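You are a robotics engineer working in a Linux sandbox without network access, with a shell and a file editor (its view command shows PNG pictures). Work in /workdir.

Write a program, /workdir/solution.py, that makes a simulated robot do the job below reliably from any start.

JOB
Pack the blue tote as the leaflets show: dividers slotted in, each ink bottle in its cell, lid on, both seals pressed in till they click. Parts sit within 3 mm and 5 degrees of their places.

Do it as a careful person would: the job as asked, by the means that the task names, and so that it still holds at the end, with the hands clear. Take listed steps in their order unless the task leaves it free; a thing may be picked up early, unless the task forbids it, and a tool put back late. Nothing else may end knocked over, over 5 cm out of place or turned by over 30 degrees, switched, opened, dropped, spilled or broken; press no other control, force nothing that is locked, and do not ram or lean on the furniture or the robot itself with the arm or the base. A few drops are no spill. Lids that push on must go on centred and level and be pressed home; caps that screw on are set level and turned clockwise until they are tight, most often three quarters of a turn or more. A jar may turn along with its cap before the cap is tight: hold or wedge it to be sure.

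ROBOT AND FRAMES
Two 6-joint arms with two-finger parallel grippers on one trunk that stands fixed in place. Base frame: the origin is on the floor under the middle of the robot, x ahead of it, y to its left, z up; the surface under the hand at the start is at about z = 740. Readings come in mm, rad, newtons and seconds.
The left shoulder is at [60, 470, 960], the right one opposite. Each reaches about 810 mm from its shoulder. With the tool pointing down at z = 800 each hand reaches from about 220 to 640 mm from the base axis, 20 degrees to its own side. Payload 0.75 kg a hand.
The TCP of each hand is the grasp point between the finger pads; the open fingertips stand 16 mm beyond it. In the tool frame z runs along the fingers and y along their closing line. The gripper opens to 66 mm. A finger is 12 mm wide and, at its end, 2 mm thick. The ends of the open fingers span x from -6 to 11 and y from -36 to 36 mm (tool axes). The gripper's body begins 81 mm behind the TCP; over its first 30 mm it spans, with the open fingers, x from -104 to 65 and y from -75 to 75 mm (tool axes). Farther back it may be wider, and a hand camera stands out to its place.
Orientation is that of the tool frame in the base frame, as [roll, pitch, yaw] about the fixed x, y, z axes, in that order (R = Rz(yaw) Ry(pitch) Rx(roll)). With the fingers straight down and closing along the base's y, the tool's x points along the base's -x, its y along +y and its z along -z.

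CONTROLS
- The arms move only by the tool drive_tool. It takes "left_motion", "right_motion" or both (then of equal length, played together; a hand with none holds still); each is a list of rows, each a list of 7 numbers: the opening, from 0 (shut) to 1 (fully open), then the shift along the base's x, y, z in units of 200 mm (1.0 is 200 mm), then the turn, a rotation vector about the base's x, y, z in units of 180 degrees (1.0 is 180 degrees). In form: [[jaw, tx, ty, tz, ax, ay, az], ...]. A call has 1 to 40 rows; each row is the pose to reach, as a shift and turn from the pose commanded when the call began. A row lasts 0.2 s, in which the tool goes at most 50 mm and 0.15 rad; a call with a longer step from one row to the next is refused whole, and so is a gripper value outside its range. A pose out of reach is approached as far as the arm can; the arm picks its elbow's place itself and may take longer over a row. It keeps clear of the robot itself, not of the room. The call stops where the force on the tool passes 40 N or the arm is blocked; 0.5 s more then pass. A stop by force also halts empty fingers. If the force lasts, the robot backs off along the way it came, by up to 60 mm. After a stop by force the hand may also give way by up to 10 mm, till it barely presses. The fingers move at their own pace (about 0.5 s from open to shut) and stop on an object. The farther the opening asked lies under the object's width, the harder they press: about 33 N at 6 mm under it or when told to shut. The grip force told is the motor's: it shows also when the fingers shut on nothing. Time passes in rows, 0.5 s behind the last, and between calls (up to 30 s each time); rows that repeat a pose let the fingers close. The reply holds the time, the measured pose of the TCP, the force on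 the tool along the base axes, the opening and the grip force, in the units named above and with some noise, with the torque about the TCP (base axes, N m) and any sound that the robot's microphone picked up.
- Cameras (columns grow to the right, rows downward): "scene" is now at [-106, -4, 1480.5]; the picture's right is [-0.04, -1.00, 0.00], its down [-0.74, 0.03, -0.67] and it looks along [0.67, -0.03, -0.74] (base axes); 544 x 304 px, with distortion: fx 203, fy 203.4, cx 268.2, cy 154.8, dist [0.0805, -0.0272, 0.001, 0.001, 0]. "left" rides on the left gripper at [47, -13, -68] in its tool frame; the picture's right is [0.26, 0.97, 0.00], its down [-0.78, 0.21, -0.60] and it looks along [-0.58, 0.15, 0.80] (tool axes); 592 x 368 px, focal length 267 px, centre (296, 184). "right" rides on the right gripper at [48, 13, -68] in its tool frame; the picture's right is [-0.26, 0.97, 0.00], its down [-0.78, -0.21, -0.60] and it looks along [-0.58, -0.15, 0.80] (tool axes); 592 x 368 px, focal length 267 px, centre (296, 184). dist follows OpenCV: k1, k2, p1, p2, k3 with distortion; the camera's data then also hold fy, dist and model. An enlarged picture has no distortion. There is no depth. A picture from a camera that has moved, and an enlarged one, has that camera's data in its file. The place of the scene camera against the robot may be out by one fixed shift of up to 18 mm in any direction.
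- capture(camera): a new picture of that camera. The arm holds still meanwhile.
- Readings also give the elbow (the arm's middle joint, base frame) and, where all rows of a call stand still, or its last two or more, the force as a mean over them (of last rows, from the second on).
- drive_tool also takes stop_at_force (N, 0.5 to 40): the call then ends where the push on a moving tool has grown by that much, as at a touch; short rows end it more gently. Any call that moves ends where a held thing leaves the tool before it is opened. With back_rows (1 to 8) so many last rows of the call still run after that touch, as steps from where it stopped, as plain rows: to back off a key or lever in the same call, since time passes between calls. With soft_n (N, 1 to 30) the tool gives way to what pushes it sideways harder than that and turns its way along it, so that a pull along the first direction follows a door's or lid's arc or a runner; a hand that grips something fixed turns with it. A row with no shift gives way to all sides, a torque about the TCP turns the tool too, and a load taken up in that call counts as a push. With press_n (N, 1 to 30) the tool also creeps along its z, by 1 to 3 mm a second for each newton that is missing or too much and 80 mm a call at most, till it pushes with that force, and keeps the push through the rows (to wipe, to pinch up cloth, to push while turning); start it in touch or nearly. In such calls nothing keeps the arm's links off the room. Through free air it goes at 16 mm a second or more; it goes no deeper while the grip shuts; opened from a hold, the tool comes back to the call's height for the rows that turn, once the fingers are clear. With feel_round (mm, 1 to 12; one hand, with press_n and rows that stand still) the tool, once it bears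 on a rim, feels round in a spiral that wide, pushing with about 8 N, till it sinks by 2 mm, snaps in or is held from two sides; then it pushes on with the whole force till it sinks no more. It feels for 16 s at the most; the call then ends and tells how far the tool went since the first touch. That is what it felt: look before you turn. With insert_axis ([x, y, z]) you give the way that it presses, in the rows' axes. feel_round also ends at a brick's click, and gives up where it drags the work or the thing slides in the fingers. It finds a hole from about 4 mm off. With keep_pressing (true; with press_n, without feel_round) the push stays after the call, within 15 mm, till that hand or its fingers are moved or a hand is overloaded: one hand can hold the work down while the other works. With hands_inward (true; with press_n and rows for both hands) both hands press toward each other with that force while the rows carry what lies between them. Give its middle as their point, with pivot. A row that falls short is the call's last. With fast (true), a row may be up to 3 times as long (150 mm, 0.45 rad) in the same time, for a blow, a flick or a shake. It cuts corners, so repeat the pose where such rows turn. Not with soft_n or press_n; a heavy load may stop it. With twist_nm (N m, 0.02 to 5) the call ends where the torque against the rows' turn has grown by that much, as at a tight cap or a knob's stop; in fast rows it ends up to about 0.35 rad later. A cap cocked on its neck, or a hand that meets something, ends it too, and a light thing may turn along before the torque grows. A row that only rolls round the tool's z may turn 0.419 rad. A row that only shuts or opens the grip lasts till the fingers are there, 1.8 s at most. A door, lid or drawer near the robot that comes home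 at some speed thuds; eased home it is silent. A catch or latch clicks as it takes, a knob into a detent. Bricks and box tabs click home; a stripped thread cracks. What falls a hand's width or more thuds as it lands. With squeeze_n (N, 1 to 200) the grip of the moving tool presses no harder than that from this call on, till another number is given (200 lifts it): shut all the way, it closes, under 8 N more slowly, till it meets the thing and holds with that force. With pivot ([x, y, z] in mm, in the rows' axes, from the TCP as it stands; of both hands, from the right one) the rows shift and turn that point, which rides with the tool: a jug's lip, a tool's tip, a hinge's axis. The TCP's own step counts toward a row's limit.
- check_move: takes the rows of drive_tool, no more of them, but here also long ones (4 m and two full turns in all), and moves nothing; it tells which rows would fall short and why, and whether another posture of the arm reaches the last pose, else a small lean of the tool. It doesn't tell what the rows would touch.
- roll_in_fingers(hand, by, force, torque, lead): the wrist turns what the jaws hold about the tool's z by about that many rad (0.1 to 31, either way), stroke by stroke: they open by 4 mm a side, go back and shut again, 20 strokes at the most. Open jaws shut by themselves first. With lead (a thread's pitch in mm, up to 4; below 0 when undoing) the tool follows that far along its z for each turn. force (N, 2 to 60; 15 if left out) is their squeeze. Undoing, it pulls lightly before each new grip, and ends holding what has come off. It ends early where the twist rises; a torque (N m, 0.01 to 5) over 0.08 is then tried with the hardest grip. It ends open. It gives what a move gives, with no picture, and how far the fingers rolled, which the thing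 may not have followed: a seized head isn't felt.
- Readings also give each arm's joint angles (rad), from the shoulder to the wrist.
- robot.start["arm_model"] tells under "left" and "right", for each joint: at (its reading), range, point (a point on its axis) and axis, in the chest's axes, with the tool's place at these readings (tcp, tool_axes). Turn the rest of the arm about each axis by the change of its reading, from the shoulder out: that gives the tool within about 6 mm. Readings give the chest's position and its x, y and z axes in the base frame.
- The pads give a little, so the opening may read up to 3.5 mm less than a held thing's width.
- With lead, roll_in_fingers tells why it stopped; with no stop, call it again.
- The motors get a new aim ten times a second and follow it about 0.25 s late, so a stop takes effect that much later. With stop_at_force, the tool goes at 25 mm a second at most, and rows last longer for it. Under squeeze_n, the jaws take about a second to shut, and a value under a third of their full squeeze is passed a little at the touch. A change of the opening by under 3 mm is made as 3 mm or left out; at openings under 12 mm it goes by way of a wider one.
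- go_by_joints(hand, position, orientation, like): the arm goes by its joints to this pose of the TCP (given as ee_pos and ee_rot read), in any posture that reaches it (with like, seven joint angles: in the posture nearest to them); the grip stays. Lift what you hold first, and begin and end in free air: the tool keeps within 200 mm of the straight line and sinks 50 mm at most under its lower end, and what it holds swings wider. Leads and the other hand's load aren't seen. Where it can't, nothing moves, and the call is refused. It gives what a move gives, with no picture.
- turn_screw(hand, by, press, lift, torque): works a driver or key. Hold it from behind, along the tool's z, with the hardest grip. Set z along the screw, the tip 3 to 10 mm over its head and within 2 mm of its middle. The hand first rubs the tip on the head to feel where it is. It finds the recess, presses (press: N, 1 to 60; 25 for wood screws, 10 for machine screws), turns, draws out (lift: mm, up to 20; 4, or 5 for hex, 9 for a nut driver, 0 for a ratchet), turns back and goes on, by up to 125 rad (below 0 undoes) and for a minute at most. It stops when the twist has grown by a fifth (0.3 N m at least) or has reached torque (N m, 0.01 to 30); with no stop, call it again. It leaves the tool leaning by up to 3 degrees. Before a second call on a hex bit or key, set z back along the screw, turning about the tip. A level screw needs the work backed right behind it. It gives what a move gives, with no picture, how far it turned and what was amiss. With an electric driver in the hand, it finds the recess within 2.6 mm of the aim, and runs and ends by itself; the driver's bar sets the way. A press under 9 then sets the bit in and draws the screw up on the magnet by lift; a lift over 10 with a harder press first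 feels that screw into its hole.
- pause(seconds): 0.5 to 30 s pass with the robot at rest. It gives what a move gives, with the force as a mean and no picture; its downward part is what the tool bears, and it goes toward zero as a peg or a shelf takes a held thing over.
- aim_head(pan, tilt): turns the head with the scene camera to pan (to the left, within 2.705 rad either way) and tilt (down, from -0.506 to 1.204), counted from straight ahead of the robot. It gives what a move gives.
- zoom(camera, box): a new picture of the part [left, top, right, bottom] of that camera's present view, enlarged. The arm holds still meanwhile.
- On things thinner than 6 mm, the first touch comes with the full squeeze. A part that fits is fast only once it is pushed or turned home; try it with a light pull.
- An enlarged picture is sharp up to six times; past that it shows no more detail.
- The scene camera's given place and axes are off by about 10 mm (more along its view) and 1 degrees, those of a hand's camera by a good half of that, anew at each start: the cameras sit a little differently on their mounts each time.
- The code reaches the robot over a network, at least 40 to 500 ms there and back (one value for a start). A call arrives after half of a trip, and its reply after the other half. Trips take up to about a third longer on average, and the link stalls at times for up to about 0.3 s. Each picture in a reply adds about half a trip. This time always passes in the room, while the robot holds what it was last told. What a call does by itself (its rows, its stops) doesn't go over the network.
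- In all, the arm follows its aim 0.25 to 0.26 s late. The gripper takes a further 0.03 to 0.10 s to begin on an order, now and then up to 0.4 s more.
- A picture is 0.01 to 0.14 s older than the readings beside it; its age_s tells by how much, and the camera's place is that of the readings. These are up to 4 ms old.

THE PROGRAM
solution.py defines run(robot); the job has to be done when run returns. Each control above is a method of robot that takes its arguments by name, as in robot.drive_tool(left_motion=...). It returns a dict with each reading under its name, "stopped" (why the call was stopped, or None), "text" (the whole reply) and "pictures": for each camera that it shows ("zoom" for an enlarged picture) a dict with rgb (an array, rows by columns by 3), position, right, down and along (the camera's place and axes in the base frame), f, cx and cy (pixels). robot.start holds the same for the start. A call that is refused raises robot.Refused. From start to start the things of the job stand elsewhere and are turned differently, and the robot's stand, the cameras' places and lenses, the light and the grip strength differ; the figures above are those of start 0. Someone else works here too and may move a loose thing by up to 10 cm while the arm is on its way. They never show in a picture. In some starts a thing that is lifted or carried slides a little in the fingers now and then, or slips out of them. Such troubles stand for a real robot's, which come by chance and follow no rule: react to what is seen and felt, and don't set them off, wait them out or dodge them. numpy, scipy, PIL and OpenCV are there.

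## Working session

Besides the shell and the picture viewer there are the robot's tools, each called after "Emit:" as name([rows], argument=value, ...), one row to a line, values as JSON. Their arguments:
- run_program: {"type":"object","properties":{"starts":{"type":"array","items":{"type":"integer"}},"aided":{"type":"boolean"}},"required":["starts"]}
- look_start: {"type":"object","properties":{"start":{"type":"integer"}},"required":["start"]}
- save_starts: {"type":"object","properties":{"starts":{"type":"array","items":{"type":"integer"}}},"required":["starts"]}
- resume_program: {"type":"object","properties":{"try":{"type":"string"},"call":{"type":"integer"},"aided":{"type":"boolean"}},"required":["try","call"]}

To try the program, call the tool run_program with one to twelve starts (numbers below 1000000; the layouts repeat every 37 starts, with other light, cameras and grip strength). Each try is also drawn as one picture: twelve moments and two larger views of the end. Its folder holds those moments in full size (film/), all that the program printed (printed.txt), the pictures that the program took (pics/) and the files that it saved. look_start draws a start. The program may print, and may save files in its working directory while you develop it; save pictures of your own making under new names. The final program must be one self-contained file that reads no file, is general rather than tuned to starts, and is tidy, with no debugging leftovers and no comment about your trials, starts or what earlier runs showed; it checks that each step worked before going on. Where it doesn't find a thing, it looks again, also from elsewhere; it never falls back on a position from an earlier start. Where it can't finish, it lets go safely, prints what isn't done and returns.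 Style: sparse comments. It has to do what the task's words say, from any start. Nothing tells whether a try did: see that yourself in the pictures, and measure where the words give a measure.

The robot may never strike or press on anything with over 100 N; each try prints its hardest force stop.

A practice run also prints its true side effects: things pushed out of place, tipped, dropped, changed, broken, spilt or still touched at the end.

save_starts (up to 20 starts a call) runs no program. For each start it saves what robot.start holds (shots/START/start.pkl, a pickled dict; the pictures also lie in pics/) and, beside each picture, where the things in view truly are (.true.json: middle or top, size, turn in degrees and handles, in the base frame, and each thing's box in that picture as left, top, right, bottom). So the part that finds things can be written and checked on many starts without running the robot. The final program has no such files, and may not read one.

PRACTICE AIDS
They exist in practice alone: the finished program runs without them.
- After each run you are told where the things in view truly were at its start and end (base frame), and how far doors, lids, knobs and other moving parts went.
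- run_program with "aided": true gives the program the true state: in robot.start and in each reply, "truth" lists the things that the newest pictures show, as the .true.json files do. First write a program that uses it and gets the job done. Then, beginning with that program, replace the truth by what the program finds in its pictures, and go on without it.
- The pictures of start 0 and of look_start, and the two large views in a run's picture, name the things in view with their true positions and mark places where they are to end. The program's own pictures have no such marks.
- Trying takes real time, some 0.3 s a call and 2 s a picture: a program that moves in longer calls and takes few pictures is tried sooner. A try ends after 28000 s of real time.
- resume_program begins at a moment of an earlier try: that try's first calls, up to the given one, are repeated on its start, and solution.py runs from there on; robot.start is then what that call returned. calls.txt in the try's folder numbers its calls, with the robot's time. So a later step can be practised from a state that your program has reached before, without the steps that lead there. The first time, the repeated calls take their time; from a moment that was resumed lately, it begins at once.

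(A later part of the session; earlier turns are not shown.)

```bash
cd /workdir; cat src/a_base.py src/b_arm.py
```

```text
"""Packs the blue tote: dividers, ink bottles, lid and seals.

Poses are 4x4 matrices in the base frame (mm). Every part is located by fitting its known
shape to the edges in a picture; the same fits calibrate the arms and the cameras.
"""
import contextlib
import copy
import functools
import itertools

import cv2
import numpy as np
from numpy.linalg import inv
from scipy.spatial import ConvexHull
from scipy.spatial.transform import Rotation

TABLE = 740.0
HANDS = ("left", "right")
SIDE, OTHER = {"left": -1, "right": 1}, {"left": "right", "right": "left"}
X, Y, Z = np.eye(3)
DEG = np.pi / 180


class Trouble(Exception):
    """A step did not work."""


def must(done, otherwise):
    if not done:
        raise Trouble(otherwise)


# ---------------------------------------------------------------- geometry

def rx(a):
    c, s = np.cos(a), np.sin(a)
    return np.array([[1, 0, 0], [0, c, -s], [0, s, c]])


def ry(a):
    c, s = np.cos(a), np.sin(a)
    return np.array([[c, 0, s], [0, 1, 0], [-s, 0, c]])


def rz(a):
    c, s = np.cos(a), np.sin(a)
    return np.array([[c, -s, 0], [s, c, 0], [0, 0, 1]])


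def turn(v):
    return cv2.Rodrigues(np.array(v, float))[0]


def rotvec(R):
    v = 0.5 * np.array([R[2, 1] - R[1, 2], R[0, 2] - R[2, 0], R[1, 0] - R[0, 1]])
    s, c = np.linalg.norm(v), (np.trace(R) - 1) / 2
    if c < -0.9:
        return Rotation.from_matrix(R).as_rotvec()
    return v * (np.arctan2(s, c) / s if s > 1e-12 else 1)


def pose(p=(0, 0, 0), R=None):
    T = np.eye(4)
    T[:3, 3] = p
    if R is not None:
        T[:3, :3] = R
    return T


def flat(x, y, yaw, z=TABLE):
    return pose((x, y, z), rz(yaw))


def apply(T, P):
    return np.asarray(P, float) @ T[:3, :3].T + T[:3, 3]


def nudge(v):
    return pose(v[:3], turn(v[3:]))


def gap(A, B):
    """The shift and turn, in A's axes, that lead from A to B."""
    D = inv(A) @ B
    return np.r_[D[:3, 3], rotvec(D[:3, :3])]


def shifted(T, d):
    return pose(d) @ T


def yaw_of(T):
    return np.arctan2(T[1, 0], T[0, 0])


def wrap(a, period=2 * np.pi):
    return (a + period / 2) % period - period / 2


def unit(v):
    v = np.asarray(v, float)
    return v / (np.linalg.norm(v, axis=-1, keepdims=True) + 1e-12)


def norm(v):
    return float(np.linalg.norm(v))


# ---------------------------------------------------------------- arm kinematics

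SHOULDER = {"left": np.array([60.0, 470, 960]), "right": np.array([60.0, -470, 960])}
UPPER, FORE, HAND = float(np.hypot(60, 300)), 300.0, 199.8
CRANK = float(np.arctan2(60, 300))
TOOL_AXES = np.array([[0, 0, 1.0], [0, 1, 0], [-1, 0, 0]])
DOWN = np.diag([-1.0, 1, -1])
LOW = np.array([-2.0, -1.2, 0.2, -2.2, 0.2, -2.85])
HIGH = np.array([2.0, 1.19, 2.7, 2.2, 2.08, 2.85])


def links(hand, q):
    """Elbow, wrist and tool pose at the joint angles q."""
    side = SIDE[hand]
    base = rz(side * q[0])
    elbow = SHOULDER[hand] + base @ ry(q[1]) @ [60.0, 0, 300]
    fore = base @ ry(q[1] + q[2] - np.pi / 2)
    wrist = elbow + FORE * fore[:, 0]
    R = fore @ rx(side * q[3]) @ ry(q[4]) @ rx(side * q[5])
    return elbow, wrist, pose(wrist + HAND * R[:, 0], R @ TOOL_AXES)


def forward(hand, q):
    return links(hand, q)[2]


def inverses(hand, T):
    """Joint angles for a stack of tool poses, and how far the wrist lies from the shoulder."""
    side = SIDE[hand]
    d = T[:, :3, 3] - HAND * T[:, :3, 2] - SHOULDER[hand].astype(T.dtype)
    span = np.sqrt(np.einsum("ij,ij->i", d, d))
    r = np.clip(span, 50, UPPER + FORE - 0.1)
    azimuth, rise = np.arctan2(d[:, 1], d[:, 0]), np.arctan2(d[:, 2], np.hypot(d[:, 0], d[:, 1]))
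    q1 = np.pi / 2 - CRANK - rise - np.arccos((UPPER ** 2 + r ** 2 - FORE ** 2) / (2 * UPPER * r))
    pitch = np.arccos((FORE ** 2 + r ** 2 - UPPER ** 2) / (2 * FORE * r)) - rise
    ca, sa, cp, sp = np.cos(azimuth), np.sin(azimuth), np.cos(pitch), np.sin(pitch)
    fore = np.stack([ca * cp, sa * cp, -sp, -sa, ca, 0 * ca, ca * sp, sa * sp, cp], 1).reshape(-1, 3, 3)
    M = fore @ T[:, :3, :3]
    return np.c_[side * azimuth, q1, np.pi / 2 - q1 + pitch, side * np.arctan2(M[:, 1, 2], -M[:, 2, 2]),
                 np.arccos(np.clip(M[:, 0, 2], -1, 1)), side * np.arctan2(M[:, 0, 1], -M[:, 0, 0])], span


def inverse(hand, T):
    q, span = inverses(hand, T[None])
    return q[0] if span[0] < UPPER + FORE - 1 else None


def strain(hand, T):
    """How badly each pose suits the arm: 0 is at ease, infinite is out of reach."""
    d = T[:, :3, 3] - HAND * T[:, :3, 2] - SHOULDER[hand]
    near, cost = np.einsum("ij,ij->i", d, d) < 597 ** 2, np.full(len(T), np.inf, np.float32)
    q, span = inverses(hand, T[near].astype(np.float32))
    limits = np.maximum(0, [(span - 540) / 40, (q[:, 1] - 1.12) / 0.045, (0.4 - q[:, 4]) / 0.15])
    ease = (limits ** 2).sum(0) + 0.15 * q[:, 3] ** 2 + 0.03 * q[:, 5] ** 2
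    cost[near] = np.where(((q > LOW) & (q < HIGH)).all(1), ease, np.inf)
    return cost


def within_reach(hand, T, span=585):
    d = T[:3, 3] - HAND * T[:3, 2] - SHOULDER[hand]
    return shifted(T, -unit(d) * max(0, norm(d) - span))


def leaning(bearing, tilt, roll=0.0):
    """The tool points down, tilted towards the bearing; unrolled, its camera is underneath."""
    return rz(bearing) @ ry(-tilt) @ DOWN @ rz(roll)


def bearing_of(hand, p):
    return np.arctan2(p[1] - SHOULDER[hand][1], p[0] - SHOULDER[hand][0])


def jacobian(hand, q):
    """How the tool shifts and turns, in its own axes, with each joint."""
    T = forward(hand, q)
    return np.array([gap(T, forward(hand, q + 1e-5 * e)) / 1e-5 for e in np.eye(6)]).T


def loads(hand, q, extra=0.0):
    """Gravity's torque on each joint, in units of that on a level, stretched shoulder."""
    elbow, wrist, T = links(hand, q)
    side, shoulder = SIDE[hand], SHOULDER[hand]
    base = rz(side * q[0])
    fore = base @ ry(q[1] + q[2] - np.pi / 2)
    grip = T[:3, 3] - 110 * T[:3, 2] - 10 * T[:3, 0]
    masses = [(0.7, 0.3 * shoulder + 0.7 * elbow, 1), (0.75, (elbow + wrist) / 2, 2),
              (0.8, grip, 5), (extra, T[:3, 3], 5)]
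    joints = [(shoulder, side * Z), (shoulder, base[:, 1]), (elbow, base[:, 1]), (wrist, side * fore[:, 0]),
              (wrist, (fore @ rx(side * q[3]))[:, 1]), (wrist, side * T[:3, 2])]
    return np.array([sum(m * (a[1] * (p[0] - o[0]) - a[0] * (p[1] - o[1])) for m, p, last in masses if j <= last)
                     for j, (o, a) in enumerate(joints)]) / 1000


# ---------------------------------------------------------------- one arm

SAG = np.array([0, 30, 24, 110, 90, 0]) * 1e-3
PLAY = np.array([4.4, 10.8, 7.5, 2.8, 3.4, 4.5]) * 1e-3
CLOSE = np.array([0.8, 1.0, 1.5, 2.5, 2.5, 4]) * 1e-3
WANDER = np.array([0.6] * 3 + [0.002] * 3)
READING = np.array([0.1] * 3 + [0.0006] * 3)
LIMITS = np.array([[-3.0, -1.7, 0.06, -3.0, 0.1, -3.04], [3.0, 1.21, 3.0, 3.0, 2.17, 3.04]])
OPEN = 66.0


def told(reply, hand):
    return pose(reply[hand + "_ee_pos"], Rotation.from_euler("xyz", reply[hand + "_ee_rot"]).as_matrix())


def euler(T):
    return [float(a) for a in Rotation.from_matrix(T[:3, :3]).as_euler("xyz")]


def line(A, B, step=6.0):
    d, w = B[:3, 3] - A[:3, 3], rotvec(B[:3, :3] @ A[:3, :3].T)
    n = int(max(norm(d) / step, norm(w) * 400 / step)) + 1
    return [pose(A[:3, 3] + d * t, turn(w * t) @ A[:3, :3]) for t in np.arange(1, n + 1) / n]


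class Arm:
    """Each joint sags under its load and lags by its play; both are learnt and commanded ahead."""

    def __init__(self, robot, hand):
        self.robot, self.hand = robot, hand
        self.offset = np.zeros(6)
        self.jaw, self.load, self.snapped = OPEN, 0.0, False
        self.give = np.c_[SAG, PLAY, np.zeros(6)]
        self.doubt = np.array([np.diag([0.2 * s, 0.25 * p, 0.002]) ** 2 for s, p in zip(SAG, PLAY)])
        self.read(robot.start)
        self.aim, self.adrift = self.q - self.sag(self.q), True

    def read(self, reply):
        q = np.delete(np.array(reply[self.hand + "_joint angles"], float), 2)
        J = jacobian(self.hand, q) / READING[:, None]
        self.q = q + np.linalg.solve(J.T @ J + np.eye(6) / 0.001 ** 2, J.T @ (gap(forward(self.hand, q), told(reply, self.hand)) / READING))
        self.width = float(reply[self.hand + "_gripper_width"])
        self.force = np.array(reply[self.hand + "_ft_force"], float)
        self.text = reply["text"]
        self.snapped |= any(sound in str(reply.get("heard")) for sound in ("snap", "click"))

    def tool(self):
        return forward(self.hand, self.q + self.offset)

    def joints(self, T):
        q = inverse(self.hand, T)
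        must(q is not None, "a pose is out of reach")
        return np.clip(q - self.offset, LIMITS[0], LIMITS[1])

    def sag(self, q):
        return self.give[:, 0] * loads(self.hand, q, self.load) + self.give[:, 2]

    def home(self, q):
        """Goes to q by the joints, which also makes the commanded pose known again."""
        aim = q - self.sag(q)
        T = forward(self.hand, aim)
        self.read(self.robot.go_by_joints(hand=self.hand, position=[float(v) for v in T[:3, 3]], orientation=euler(T),
                                          like=[float(a) for a in np.insert(aim, 2, 0)]))
        self.aim, self.adrift = aim, False

    def send(self, aims, **options):
        """Plays joint commands as rows; tells whether they all ran."""
        rows, last, before = [], self.aim, forward(self.hand, self.aim)
        for aim in aims:
            T = forward(self.hand, aim)
            d = gap(before, T)
            n = int(max(norm(d[:3]) / 44, norm(d[3:]) / 0.13)) + 1
            rows += [last + (aim - last) * (i + 1) / n for i in range(n)]
            last, before = aim, T
        for i in range(0, len(rows), 40):
            origin, motion = forward(self.hand, self.aim), []
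            for aim in rows[i:i + 40]:
                T = forward(self.hand, aim)
                step = np.r_[(T[:3, 3] - origin[:3, 3]) / 200, rotvec(T[:3, :3] @ origin[:3, :3].T) / np.pi]
                motion.append([self.jaw / OPEN] + [float(v) for v in step])
            reply = self.robot.drive_tool(**{self.hand + "_motion": motion}, **options)
            self.read(reply)
            if reply["stopped"] or "out of reach" in self.text:
                self.aim, self.adrift = self.q - ("measured one" not in str(reply["stopped"])) * self.sag(self.q), True
                return False
            self.aim = aim
        return True

    def follow(self, path, learn=True, hold=2):
        """Leads the joints through path, one point a row, and ends with the play relaxed."""
        start, mark, way, aims = self.q, self.q.copy(), np.zeros(6), []
        for i, q in enumerate(path):
            ahead = path[min(i + 1, len(path) - 1)]
            moving = np.abs(ahead - mark) > CLOSE
            way = np.where(moving, np.sign(ahead - mark), way)
            mark = np.where(moving, ahead, mark)
            if i == 0:
                aims.append(start - self.sag(start) + 0.8 * way * self.give[:, 1])
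            aims.append(q - self.sag(q) + way * self.give[:, 1])
        end, peak = path[-1], aims[-1]
        if not self.send(aims + [peak] * hold + [end - self.sag(end)]):
            return False
        if learn and not self.adrift:
            noise = 1e-6 + ((np.linalg.pinv(jacobian(self.hand, end)) * WANDER) ** 2).sum(1)
            for j in np.flatnonzero(np.abs(end - start) > 0.015):
                row = np.array([loads(self.hand, end, self.load)[j], -way[j], 1])
                P = self.doubt[j] + np.diag([0, 0.03 * PLAY[j], 2e-4]) ** 2
                gain = P @ row / (row @ P @ row + noise[j])
                self.give[j] += gain * np.clip(self.q[j] - peak[j] - row @ self.give[j], -0.008, 0.008)
                self.doubt[j] = P - np.outer(gain, row @ P)
        return True

    def swing(self, *goals, pace=30.0):
        """Through joint positions, in free air."""
        path, q = [], self.q
        for goal in goals:
            poses = [forward(self.hand, q + (goal - q) * t) for t in np.linspace(0, 1, 5)]
            steps = [gap(a, b) for a, b in zip(poses, poses[1:])]
            n = int(sum(max(norm(d[:3]), 300 * norm(d[3:])) for d in steps) / pace * 1.3) + 2
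            t = np.arange(1, n + 1) / n
            path += [q + (goal - q) * s for s in 0.5 * t + 0.25 * (1 - np.cos(np.pi * t))]
            q = goal
        return self.follow(path)

    def slide(self, T, step=6.0, learn=True):
        """Straight to the tool pose T."""
        return self.follow([self.joints(P) for P in line(self.tool(), T, step)], learn)

    def settle(self, T, within=0.7, tries=6, point=(0, 0, 0), learn=True):
        """Corrects till the given point of the tool is where T has it; height counts half."""
        goal, extra = self.joints(T), np.zeros(6)
        for i in range(tries + 1):
            miss = apply(self.tool(), point) - apply(T, point)
            if i == tries or norm(miss * [1, 1, 0.5]) < within * (1 + 0.1 * i) and norm(gap(T, self.tool())[3:]) < 0.015:
                return miss
            self.follow([goal + extra], learn, hold=1)
            extra += 0.25 * (goal - self.q)

    def grip(self, opening, rows=4, **options):
        self.jaw = float(np.clip(opening, 0, OPEN))
        self.send([self.aim] * rows, **options)
        return self.width
```

```bash
cd /workdir; cat src/c_shapes.py src/d_see.py
```

```text
# ---------------------------------------------------------------- shapes

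class Solid:
    """A convex body."""

    def __init__(self, corners):
        self.corners = np.array(corners, float)
        self.hull = ConvexHull(self.corners)
        self.planes = np.unique(self.hull.equations.round(5), axis=0)
        self.middle = (self.corners.min(0) + self.corners.max(0)) / 2
        self.radius = np.linalg.norm(self.corners - self.middle, axis=1).max()

    def distance(self, P):
        return (P @ self.planes[:, :3].T + self.planes[:, 3]).max(-1)

    def hides(self, eye, P, grow):
        a, b = (Q @ self.planes[:, :3].T + self.planes[:, 3] - grow for Q in (eye, P))
        t = a / np.where(a == b, 1e-9, a - b)
        enter, leave = np.where(a > 0, t, 0).max(1), np.where(b > 0, t, 1).min(1)
        return (enter < leave) & ~((a > 0) & (b > 0)).any(1)

    def skin(self, step):
        """Points on the surface, about step apart."""
        P = []
        for tri in self.corners[self.hull.simplices]:
            n = int(np.ptp(tri, axis=0).max() / step * 2) + 1
            P.append(np.array([(i, j, n - i - j) for i in range(n + 1) for j in range(n + 1 - i)]) @ tri / n)
        P = np.vstack([self.corners] + P)
        return P[np.unique(np.round(P / step), axis=0, return_index=True)[1]]


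def block(xs, ys, zs):
    return Solid(list(itertools.product(xs, ys, zs)))


def lathe(profile):
    return Solid([(r * np.cos(a), r * np.sin(a), z) for r, z in profile for a in np.arange(16) * np.pi / 8])


def stroke(a, b, outward, step=5.0):
    """Edge samples: point, direction, and the way that leads off the face."""
    a, b = np.array(a, float), np.array(b, float)
    n = max(1, round(norm(b - a) / step))
    return np.array([np.r_[a + (b - a) * (i + 0.5) / n, unit(b - a), outward] for i in range(n)])


def rims(corners, across, step=4.0):
    """Both rims of a plate, each sample with the normals of its two faces; the corners run round across."""
    corners, rows = np.array(corners, float), []
    for a, b in zip(corners, np.roll(corners, -1, 0)):
        side = unit(np.cross(b - a, across))
        for d in (across, -across):
            samples = stroke(a + d, b + d, unit(side + unit(d)), step)
            rows.append(np.c_[samples, np.tile(np.r_[side, unit(d)], (len(samples), 1))])
    return np.vstack(rows)


def slab(hx, hy, low, high, step=5.0):
    return rims([(x, y, (low + high) / 2) for x, y in ((-hx, -hy), (hx, -hy), (hx, hy), (-hx, hy))], Z * (high - low) / 2, step)


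def frame(hx, hy, z, way=1, step=5.0):
    return np.vstack([stroke((-hx, s * hy, z), (hx, s * hy, z), s * way * Y, step) for s in (1, -1)]
                     + [stroke((s * hx, -hy, z), (s * hx, hy, z), s * way * X, step) for s in (1, -1)])


def ring(r, z, x=0.0, way=1, n=24):
    a = np.arange(n) * 2 * np.pi / n
    c, s, o = np.cos(a), np.sin(a), np.zeros(n)
    return np.c_[x + r * c, r * s, o + z, -s, c, o, way * c, way * s, o]


def outline(profile, eye, step):
    """The silhouette of a convex turned body as seen from eye."""
    r, z = np.array([(0, profile[0][1])] + profile + [(0, profile[-1][1])], float).T
    normal = unit(np.c_[np.diff(z), -np.diff(r)])
    cos = (r[1:] - normal[:, 1] * (eye[2] - z[1:]) / np.maximum(normal[:, 0], 1e-9)) / np.hypot(eye[0], eye[1])
    limit, rows = np.arccos(np.clip(cos, -1, 1)), []
    for i in range(1, len(profile) + 1):
        for s in (1, -1):
            n = int(abs(limit[i] - limit[i - 1]) * r[i] / step)
            out = unit(normal[i] + normal[i - 1])
            rows += [(s * (limit[i - 1] + (limit[i] - limit[i - 1]) * (k + 0.5) / n), r[i], z[i], 0, 1, 0, *out) for k in range(n)]
            dr, dz = r[i + 1] - r[i], z[i + 1] - z[i]
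            n = max(1, round(np.hypot(dr, dz) / step)) if 0 < limit[i] < np.pi and dz else 0
            rows += [(s * limit[i], r[i] + dr * (k + 0.5) / n, z[i] + dz * (k + 0.5) / n, dr, 0, dz, *normal[i]) for k in range(n)]
    a, r, z, dr, da, dz, nr, nz = np.reshape(rows, (-1, 8)).T
    c, s = np.cos(a + np.arctan2(eye[1], eye[0])), np.sin(a + np.arctan2(eye[1], eye[0]))
    return np.c_[r * c, r * s, z, unit(np.c_[dr * c - da * s, dr * s + da * c, dz]), nr * c, nr * s, nz]


class Shape:
    def __init__(self, name, colour, solids, edges=(), plates=(), profiles=(), step=3.0, label=None):
        self.name, self.colour, self.solids, self.profiles, self.step = name, colour, solids, profiles, step
        self.tints = [c for c in (colour, label) if c]
        self.lines, self.plates = np.vstack([np.zeros((0, 9)), *edges]), np.vstack([np.zeros((0, 15)), *plates])
        self.corners = np.vstack([s.corners for s in solids])
        self.middle = (self.corners.min(0) + self.corners.max(0)) / 2
        self.radius = np.linalg.norm(self.corners - self.middle, axis=1).max()
        self.turns = np.array([pose(R=rz(a)) for a in np.linspace(0, 2 * np.pi, 24 if profiles else 2, False)])

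    def skin(self):
        return np.vstack([s.skin(min(10, self.radius / 5)) for s in self.solids])

    def core(self):
        """Points a little inside the surface."""
        P = np.vstack([s.middle + 0.7 * (s.skin(self.radius / 5) - s.middle) for s in self.solids])
        return P[::len(P) // 120 + 1]

    def edges(self, eye):
        P, ray = self.plates, eye - self.plates[:, :3]
        contour = (P[:, 9:12] * ray).sum(1) * (P[:, 12:] * ray).sum(1) < 0
        return np.vstack([self.lines, P[contour, :9]] + [outline(p, eye, self.step) for p in self.profiles])

    def hides(self, eye, P, grow):
        hit = np.zeros(len(P), bool)
        rays = unit(P - eye)
        for s in self.solids:
            near = ~hit & (np.linalg.norm(np.cross(rays, s.middle - eye), axis=1) < s.radius + 2 * abs(grow))
            if near.any():
                hit[near] = s.hides(eye, P[near], grow)
        return hit


RIM, FLOOR, HOLE, PITCH = 86.0, 4.0, 148.0, 64.0
SIGNS = list(itertools.product((1, -1), repeat=2))

TOTE = Shape("tote", "blue",
             [block((-132, 132), (-68, 68), (0, FLOOR))]
             + [block((-134, 134), (64 * s, 70 * s), (0, RIM)) for s in (1, -1)]
             + [block((128 * s, 134 * s), (-70, 70), (0, RIM)) for s in (1, -1)]
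             + [block((134 * s, 162 * s), (-40, 40), (RIM - 8, RIM)) for s in (1, -1)],
             [frame(128, 64, RIM, -1)]
             + [stroke((-134, 70 * s, RIM), (134, 70 * s, RIM), s * Y) for s in (1, -1)]
             + [stroke((162 * s, -40, RIM), (162 * s, 40, RIM), s * X) for s in (1, -1)]
             + [stroke((136 * s, 40 * t, RIM), (162 * s, 40 * t, RIM), t * Y) for s, t in SIGNS]
             + [stroke((134 * s, 42 * t, RIM), (134 * s, 70 * t, RIM), s * X) for s, t in SIGNS])

BODY = [(25, 0), (26, 1.2), (26, 44), (24.6, 47), (20, 50), (13, 53.5)]
CAP = [(15, 53.3), (15, 72.6)]
BOTTLE = {c: Shape(c + " bottle", c, [lathe(BODY), lathe(CAP)], profiles=[BODY, CAP], label="grey")
          for c in ("green", "yellow", "black", "red")}
BOTTLES = tuple(BOTTLE.values())
HEAD, STEM = [(9, 16), (9, 30.4), (7.6, 32)], [(1.5, 0), (3, 3), (3, 16)]
SEAL = Shape("seal", "orange", [lathe(HEAD), lathe(STEM)], profiles=[HEAD, STEM], step=1.2)
LID = Shape("lid", "grey", [block((-162, 162), (-70, 70), (6, 10)), block((-45, 45), (-7.3, 7.3), (10, 34)),
                            block((-127, 127), (-63, 63), (0, 6))],
            [frame(44.5, 6.3, 33), ring(3.9, 10, HOLE, -1, 12), ring(3.9, 10, -HOLE, -1, 12)], [slab(162, 70, 6, 10)])
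RACK = Shape("rack", "card", [block((-150, 150), (-50, 50), (0, 8))]
             + [block((x - 6, x + 6), (-48, 48), (8, 20)) for x in (-113, -39, 39, 113)], plates=[slab(150, 50, 0, 8)])
HOLDER = Shape("holder", "card", [block((-48, 48), (-17, 17), (0, 22))], plates=[slab(48, 17, 0, 22, 3)])


def divider(name, half, bottom, top):
    corners = [(-half, 8), (3 - half, 0), *bottom, (half - 3, 0), (half, 8), (half, 52), *top, (-half, 52)]
    solid = Solid([(x, y, z) for x, z in corners for y in (-2, 2)])
    return Shape(name, "card", [solid], plates=[rims([(x, 0, z) for x, z in corners], -2 * Y, 3)])


LONG = divider("long divider", 125, [], [(x + d, z) for x in (PITCH, 0, -PITCH)
                                         for d, z in ((4, 52), (2.4, 49), (2.4, 26), (-2.4, 26), (-2.4, 49), (-4, 52))])
SHORT = divider("short divider", 61, [(-4.5, 0), (-2.4, 3), (-2.4, 27), (2.4, 27), (2.4, 3), (4.5, 0)], [])
DIVIDERS = (LONG, SHORT)
TRUNK = Shape("trunk", None, [block((-300, 180), (-640, 640), (700, 840))])

FINGER = [(x, y, z) for xs, ys, z in (((-2, 8), (0, 1.5), 15.5), ((-21.5, 18), (0, 25), -40)) for x in xs for y in ys]
KNUCKLE = [(x, y, z) for xs, ys, z in (((-20, 18), (0, 23), -35), ((-26, 28), (0, 28), -48), ((-28, 28), (0, 30), -81))
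           for x in xs for y in ys]
HOUSING = [block((-30, 30), (-75, 75), (-111, -81)), block((-104, -30), (-24, 24), (-135, -81)),
           block((-35, 35), (-35, 35), (-200, -111)), block((30, 66), (-26, 26), (-100, -68))]


@functools.lru_cache(None)
def gripper(opening, fingers_only=False):
    solids, edges = [] if fingers_only else list(HOUSING), []
    for s in (1, -1):
        place = lambda p: (p[0], s * (opening / 2 + p[1]), p[2])
        solids += [Solid([place(p) for p in part]) for part in (FINGER, KNUCKLE)]
        edges += [stroke(place((8.44, 2.33, 14)), place((13.63, 13.93, -12)), s * Y, 1.5),
                  stroke(place((-1, 0, 15.5)), place((7, 0, 15.5)), Z, 1.0),
                  stroke(place((-2.49, 0.14, 13)), place((-14.46, 3.49, -20)), -s * Y, 1.5)]
    return Shape("gripper", None, solids, edges)


# ---------------------------------------------------------------- pictures

# Each colour is a stretch in (log red/green, log blue/green), with its width.
HUES = {"table": ((0.24, -0.05), (0.40, -0.12), 0.10), "red": ((0.62, -0.05), (1.7, -0.2), 0.16),
        "orange": ((0.6, -0.42), (1.0, -1.6), 0.19), "card": ((0.11, -0.28), (0.33, -0.68), 0.15),
        "yellow": ((0.05, -0.5), (0.3, -2.0), 0.17), "green": ((-0.35, -0.22), (-1.3, -0.8), 0.19),
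        "blue": ((-0.15, 0.09), (-0.5, 0.32), 0.13), "grey": ((0.02, 0.0), (-0.08, 0.02), 0.11)}
TABLE_HUE = np.array([0.30, -0.08])


def chroma(rgb):
    level = np.log(np.asarray(rgb, np.float32) + 6)
    return level[..., ::2] - level[..., 1:2]


def hue_charts():
    """For each colour, how well each hue fits it, on a grid of 0.01 from -3 on."""
    hue, like = np.stack(np.meshgrid(*[np.arange(-3, 3, 0.01)] * 2), -1), {}
    for colour, (a, b, width) in HUES.items():
        along = np.subtract(b, a)
        t = np.clip((hue - a) @ along / (along @ along), 0, 1)
        like[colour] = 1 / (1 + (((hue - a - t[..., None] * along) / width) ** 2).sum(-1) ** 2)
    best = np.max(list(like.values()), 0)
    return {colour: (v * v / best).astype(np.float32) for colour, v in like.items()}


CHARTS = hue_charts()


def lookup(image, uv):
    at = (uv - 0.5).astype(np.float32)
    return cv2.remap(image, at[..., 0], at[..., 1], cv2.INTER_LINEAR, borderMode=cv2.BORDER_REPLICATE)


def camera_of(picture):
    u, _, v = np.linalg.svd(np.c_[picture["right"], picture["down"], picture["along"]])
    return pose(picture["position"], u @ v)


class View:
    """A picture, its camera's pose, and the bodies that stood in the room at the time."""

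    def __init__(self, picture, camera, q=None):
        self.rgb = np.asarray(picture["rgb"], np.float32)
        self.f, self.centre = picture["f"], np.array([picture["cx"], picture["cy"]])
        self.size = np.array(self.rgb.shape[1::-1])
        self.camera, self.q, self.pose = camera, q, camera_of(picture)
        self.bodies, self.cast, self.level, self.maps = [], np.zeros(2, np.float32), 160.0, {}
        self.vague, self.trimmed = [], False

    def project(self, P):
        C = (np.asarray(P, float) - self.pose[:3, 3]) @ self.pose[:3, :3]
        return self.centre + self.f * C[..., :2] / np.maximum(C[..., 2:], 5)

    def inside(self, uv, margin=2):
        return ((uv > margin) & (uv < self.size - margin)).all(-1)

    def covered(self, P, but=None, grow=1.0):
        hit = np.zeros(len(P), bool)
        for owner, shape, T in self.bodies:
            if owner is not but:
                hit |= shape.hides(apply(inv(T), self.pose[:3, 3]), apply(inv(T), P), grow + 4 * (owner in self.vague))
        return hit

    def blot(self, image, P):
        """Clears the image where the convex body with these corners shows."""
        C = apply(inv(self.pose), P)
        ahead, behind = C[C[:, 2] > 10], C[C[:, 2] <= 10]
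        if len(ahead):
            C = np.vstack([ahead] + [a + (b - a) * (a[2] - 10) / (a[2] - b[2]) for a in ahead for b in behind])
            uv = self.centre + self.f * C[:, :2] / C[:, 2:]
            outline = cv2.convexHull(np.clip(uv, -30000, 30000).astype(np.int32))
            cv2.fillConvexPoly(image, outline, 0)
            cv2.polylines(image, [outline], True, 0, 3)

    def member(self, colour):
        if colour not in self.maps:
            rgb = cv2.GaussianBlur(self.rgb, (0, 0), 0.7)
            like = lookup(CHARTS["grey" if colour == "black" else colour], (chroma(rgb) - self.cast + 3) * 100)
            if colour == "black":
                like = np.maximum(like / (1 + (rgb[..., 0] / (1.5 * self.level)) ** 8), 1 / (1 + (rgb.max(2) / (0.3 * self.level)) ** 6))
            self.maps[colour] = like
        return self.maps[colour]

    def steps(self, uv, normal, reach, tints, keep=4):
        """The strongest colour steps along each normal: their places and how much they look like the part's edge."""
        s = np.arange(-reach - 2, reach + 2.1, 0.5)
        rays, side = uv[:, None] + s[:, None] * normal[:, None], normal[:, None, ::-1] * [1, -1]
        rgb = sum(lookup(self.rgb, rays + k * side) for k in (-1.5, 0, 1.5)) / 3
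        g = np.linalg.norm(rgb[:, 2:] - rgb[:, :-2], axis=2)
        a, b, c = g[:, 2:-4], g[:, 3:-3], g[:, 4:-2]
        weight = np.where((b >= a) & (b > c), b * b / (b * b + 60), 0)
        if tints:
            own, light = np.max([lookup(self.member(colour), rays) for colour in tints], 0), rgb.sum(2)
            darker = np.where(light[:, 7:-1] < light[:, 1:-7], 0.9, 0.4)
            weight = weight * (0.1 + 0.9 * np.sqrt(own[:, 1:-7])) * np.maximum(1 - own[:, 7:-1], darker)
        place = s[4:-4] + np.clip(0.25 * (a - c) / np.minimum(a - 2 * b + c, -1e-6), -0.25, 0.25)
        best = np.argsort(-(weight + 1e-4 * b * (weight > 0)), 1)[:, :keep]
        return np.take_along_axis(place, best, 1), np.take_along_axis(weight, best, 1)


class Fit:
    """The pose of a shape that best explains the edges in some views, given a prior pose and its covariance."""

    def __init__(self, shape, prior, doubt, views, but=None):
        self.shape, self.views, self.but = shape, views, but
        w, V = np.linalg.eigh(doubt)
        self.root = V * np.sqrt(np.maximum(w, 1e-12))
        self.pose, self.count, self.expected, self.share, self.info = prior, 0, 0, 0.0, np.zeros((6, 6))
        self.matched = [0] * len(views)
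        rng = np.random.default_rng(0)
        for reach, blur, draws in ((1, 0.3, 2500), (0.5, 0.15, 1500), (0.15, 0.06, 0), (0.05, 0, 0), (0, 0, 0)):
            rows = [r for r in (self.sample(k, reach) for k in range(len(views))) if r]
            if not rows:
                self.count, self.share = 0, 0.0
                return
            J, place, weight, spread, source = (np.concatenate(c) for c in zip(*rows))
            A, width = J @ self.root, np.maximum(0.6, blur * spread)
            trust = np.minimum(1, 25 / np.bincount(source)[source])
            back = np.linalg.solve(self.root, gap(self.pose, prior))
            starts = [np.zeros(6)]
            if draws:
                tries, some = rng.normal(size=(draws, 6)) * 1.15 * reach, slice(None, None, len(A) // 100 + 1)
                miss = ((place[some] - (tries @ A[some].T)[..., None]) / width[some, None]).astype(np.float32)
                starts += list(tries[np.argsort(-(weight[some] / (1 + miss * miss) ** 2).max(2).sum(1))[:10]])
            _, z, pull = max((self.climb(z, A, place, weight, width, trust, back) for z in starts), key=lambda r: r[0])
            self.pose = self.pose @ nudge(self.root @ z)
        good = pull > 0.45
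        self.count, self.expected, self.share = int(good.sum()), len(good), float(good.mean())
        self.matched = [int(good[source == k].sum()) for k in range(len(views))]
        self.info = (J.T * good * trust) @ J / 0.5 ** 2
        self.doubt = self.root @ inv(self.root.T @ self.info @ self.root + np.eye(6)) @ self.root.T

    def sure(self, least=14):
        return self.count >= least and self.share > (0.7 if self.shape in (TOTE, LID) else 0.5)

    def visible(self, view):
        eye = apply(inv(self.pose), view.pose[:3, 3])
        E = self.shape.edges(eye)
        P = apply(self.pose, E[:, :3])
        seen = view.inside(view.project(P))
        if self.shape.colour:
            seen &= ~self.shape.hides(eye, E[:, :3], -0.4) & ~view.covered(P, self.but)
        return E[seen]

    def sample(self, k, reach):
        view = self.views[k]
        E = self.visible(view)
        if len(E) < 4:
            return None
        at = lambda P, T=self.pose: view.project(apply(T, P))
        uv = at(E[:, :3])
        normal = unit(at(E[:, :3] + 0.1 * E[:, 3:6]) - uv)[:, ::-1] * [1, -1]
        normal *= np.where(((at(E[:, :3] + 0.1 * E[:, 6:]) - uv) * normal).sum(1) < 0, -1, 1)[:, None]
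        J = np.array([((at(E[:, :3], self.pose @ nudge(1e-4 * e)) - uv) * normal).sum(1) / 1e-4 for e in np.eye(6)]).T
        spread = np.minimum(np.linalg.norm(J @ self.root, axis=1), 20)
        span = int(3 + 2.7 * reach * np.percentile(spread, 90))
        return (J, *view.steps(uv, normal, span, self.shape.tints), spread, np.full(len(E), k))

    @staticmethod
    def climb(z, A, place, weight, width, trust, back):
        for i in range(10):
            sigma = np.maximum(0.6, width * max(0.45, 0.85 ** i))
            like = weight * np.exp(-0.5 * ((place - (A @ z)[:, None]) / sigma[:, None]) ** 2)
            share = like / (like.sum(1, keepdims=True) + 0.15)
            scale = trust / sigma ** 2
            z = np.linalg.solve((A.T * share.sum(1) * scale) @ A + np.eye(6), A.T @ ((share * place).sum(1) * scale) + back)
        return like.max(1) @ trust - 0.15 * norm(z - back) ** 2, z, share.max(1)


def spread(x, y, z, about_x, about_y, about_z):
    """A covariance from standard deviations in mm and degrees."""
    return np.diag([x, y, z, about_x * DEG, about_y * DEG, about_z * DEG]) ** 2


def resting(thing, mm, deg, lean=0.15):
    """The covariance, in its own frame, of a thing that may have slid and turned on a level surface, or in its slot."""
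    if thing.shape in DIVIDERS:
        return spread(mm, 0.3, 0.5, 0.7, 0.15, 0.15)
    return moved(spread(mm, mm, 0.6, lean, lean, deg), inv(pose(apply(thing.pose, thing.shape.middle))) @ thing.pose)


def moved(doubt, T):
    """The covariance of a frame that rides at T on the frame with the given one."""
    J = np.array([gap(T, nudge(1e-5 * e) @ T) / 1e-5 for e in np.eye(6)]).T
    return J @ doubt @ J.T


# ---------------------------------------------------------------- calibration

class Rig:
    """Joint offsets, camera mounts and the scene camera's error, solved from views of the tote and the fingers."""

    SLOT = {"left": np.arange(12), "right": np.arange(12, 24), "scene": np.arange(24, 30), "tote": np.arange(30, 33)}
    PRIOR = np.array(([1.2 * DEG, 0.5 * DEG, 0.6 * DEG, 2 * DEG, 2 * DEG, 3 * DEG] + [4, 4, 9] + [0.7 * DEG] * 3) * 2
                     + [13, 13, 20] + [0.9 * DEG] * 3 + [40, 40, 5 * DEG])

    def __init__(self, start):
        self.mount = {hand: inv(told(start, hand)) @ camera_of(start["pictures"][hand]) for hand in HANDS}
        self.x, self.doubt, self.seen = np.zeros(33), np.diag(self.PRIOR ** 2), []
        self.head = self.anchor = np.eye(4)
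        self.mean, self.weight = self.x, inv(self.doubt)

    def moor(self, anchor):
        """Keeps what is learnt, and goes on with the tote standing near a new anchor."""
        self.doubt[30:], self.doubt[:, 30:] = 0, 0
        self.doubt[30:, 30:] = np.diag(self.PRIOR[30:] ** 2)
        self.x = np.r_[self.x[:30], 0, 0, 0]
        self.anchor, self.mean, self.weight, self.seen = anchor, self.x, inv(self.doubt), []

    def offset(self, hand):
        return self.x[self.SLOT[hand][:6]]

    def lens(self, hand, x=None):
        return self.mount[hand] @ nudge((self.x if x is None else x)[self.SLOT[hand][6:]])

    def camera(self, name, q, x=None):
        x = self.x if x is None else x
        if name == "scene":
            return self.head @ nudge(x[24:30])
        return forward(name, q + x[self.SLOT[name][:6]]) @ self.lens(name, x)

    def tote(self, x=None):
        return self.anchor @ flat(*(self.x if x is None else x)[30:], 0)

    def predict(self, name, q, fingers, x):
        return inv(self.lens(name, x)) if fingers else inv(self.camera(name, q, x)) @ self.tote(x)

    def slopes(self, name, q, fingers):
        T, J = self.predict(name, q, fingers, self.x), np.zeros((6, 33))
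        for i in np.r_[self.SLOT[name], self.SLOT["tote"]]:
            J[:, i] = gap(T, self.predict(name, q, fingers, self.x + 1e-5 * (np.arange(33) == i))) / 1e-5
        return T, J

    def learn(self, view, thing):
        """Fits the tote or the view's own fingers and takes the result in."""
        shape = thing.shape
        key = view.camera, view.q, shape is not TOTE
        T, J = self.slopes(*key)
        fit = Fit(shape, view.pose @ T, 1.5 * J @ self.doubt @ J.T + spread(1, 1, 1, 0.3, 0.3, 0.3), [view], thing)
        if fit.share < 0.6 or fit.count < 40:
            return False
        T = inv(view.pose) @ fit.pose
        jitter = spread(0.03, 0.03, 0.03, 0.02, 0.02, 0.02)
        if view.camera in HANDS and shape is TOTE:
            jitter += J[:, self.SLOT[view.camera][:6]] @ J[:, self.SLOT[view.camera][:6]].T * 6e-4 ** 2
        self.seen.append((key, T, np.linalg.solve(np.eye(6) + fit.info @ jitter, fit.info)))
        self.solve()
        return True

    def solve(self):
        for i in range(2):
            H, g = self.weight, self.weight @ (self.mean - self.x)
            for k, (key, T, info) in enumerate(self.seen):
                now, J = self.slopes(*key)
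                miss = gap(now, T)
                w = 1.0 if i == 0 and k == len(self.seen) - 1 else 1 / (1 + miss @ info @ miss / 40)
                H, g = H + w * J.T @ info @ J, g + w * J.T @ info @ miss
            self.doubt = inv(H)
            self.x = self.x + self.doubt @ g
```

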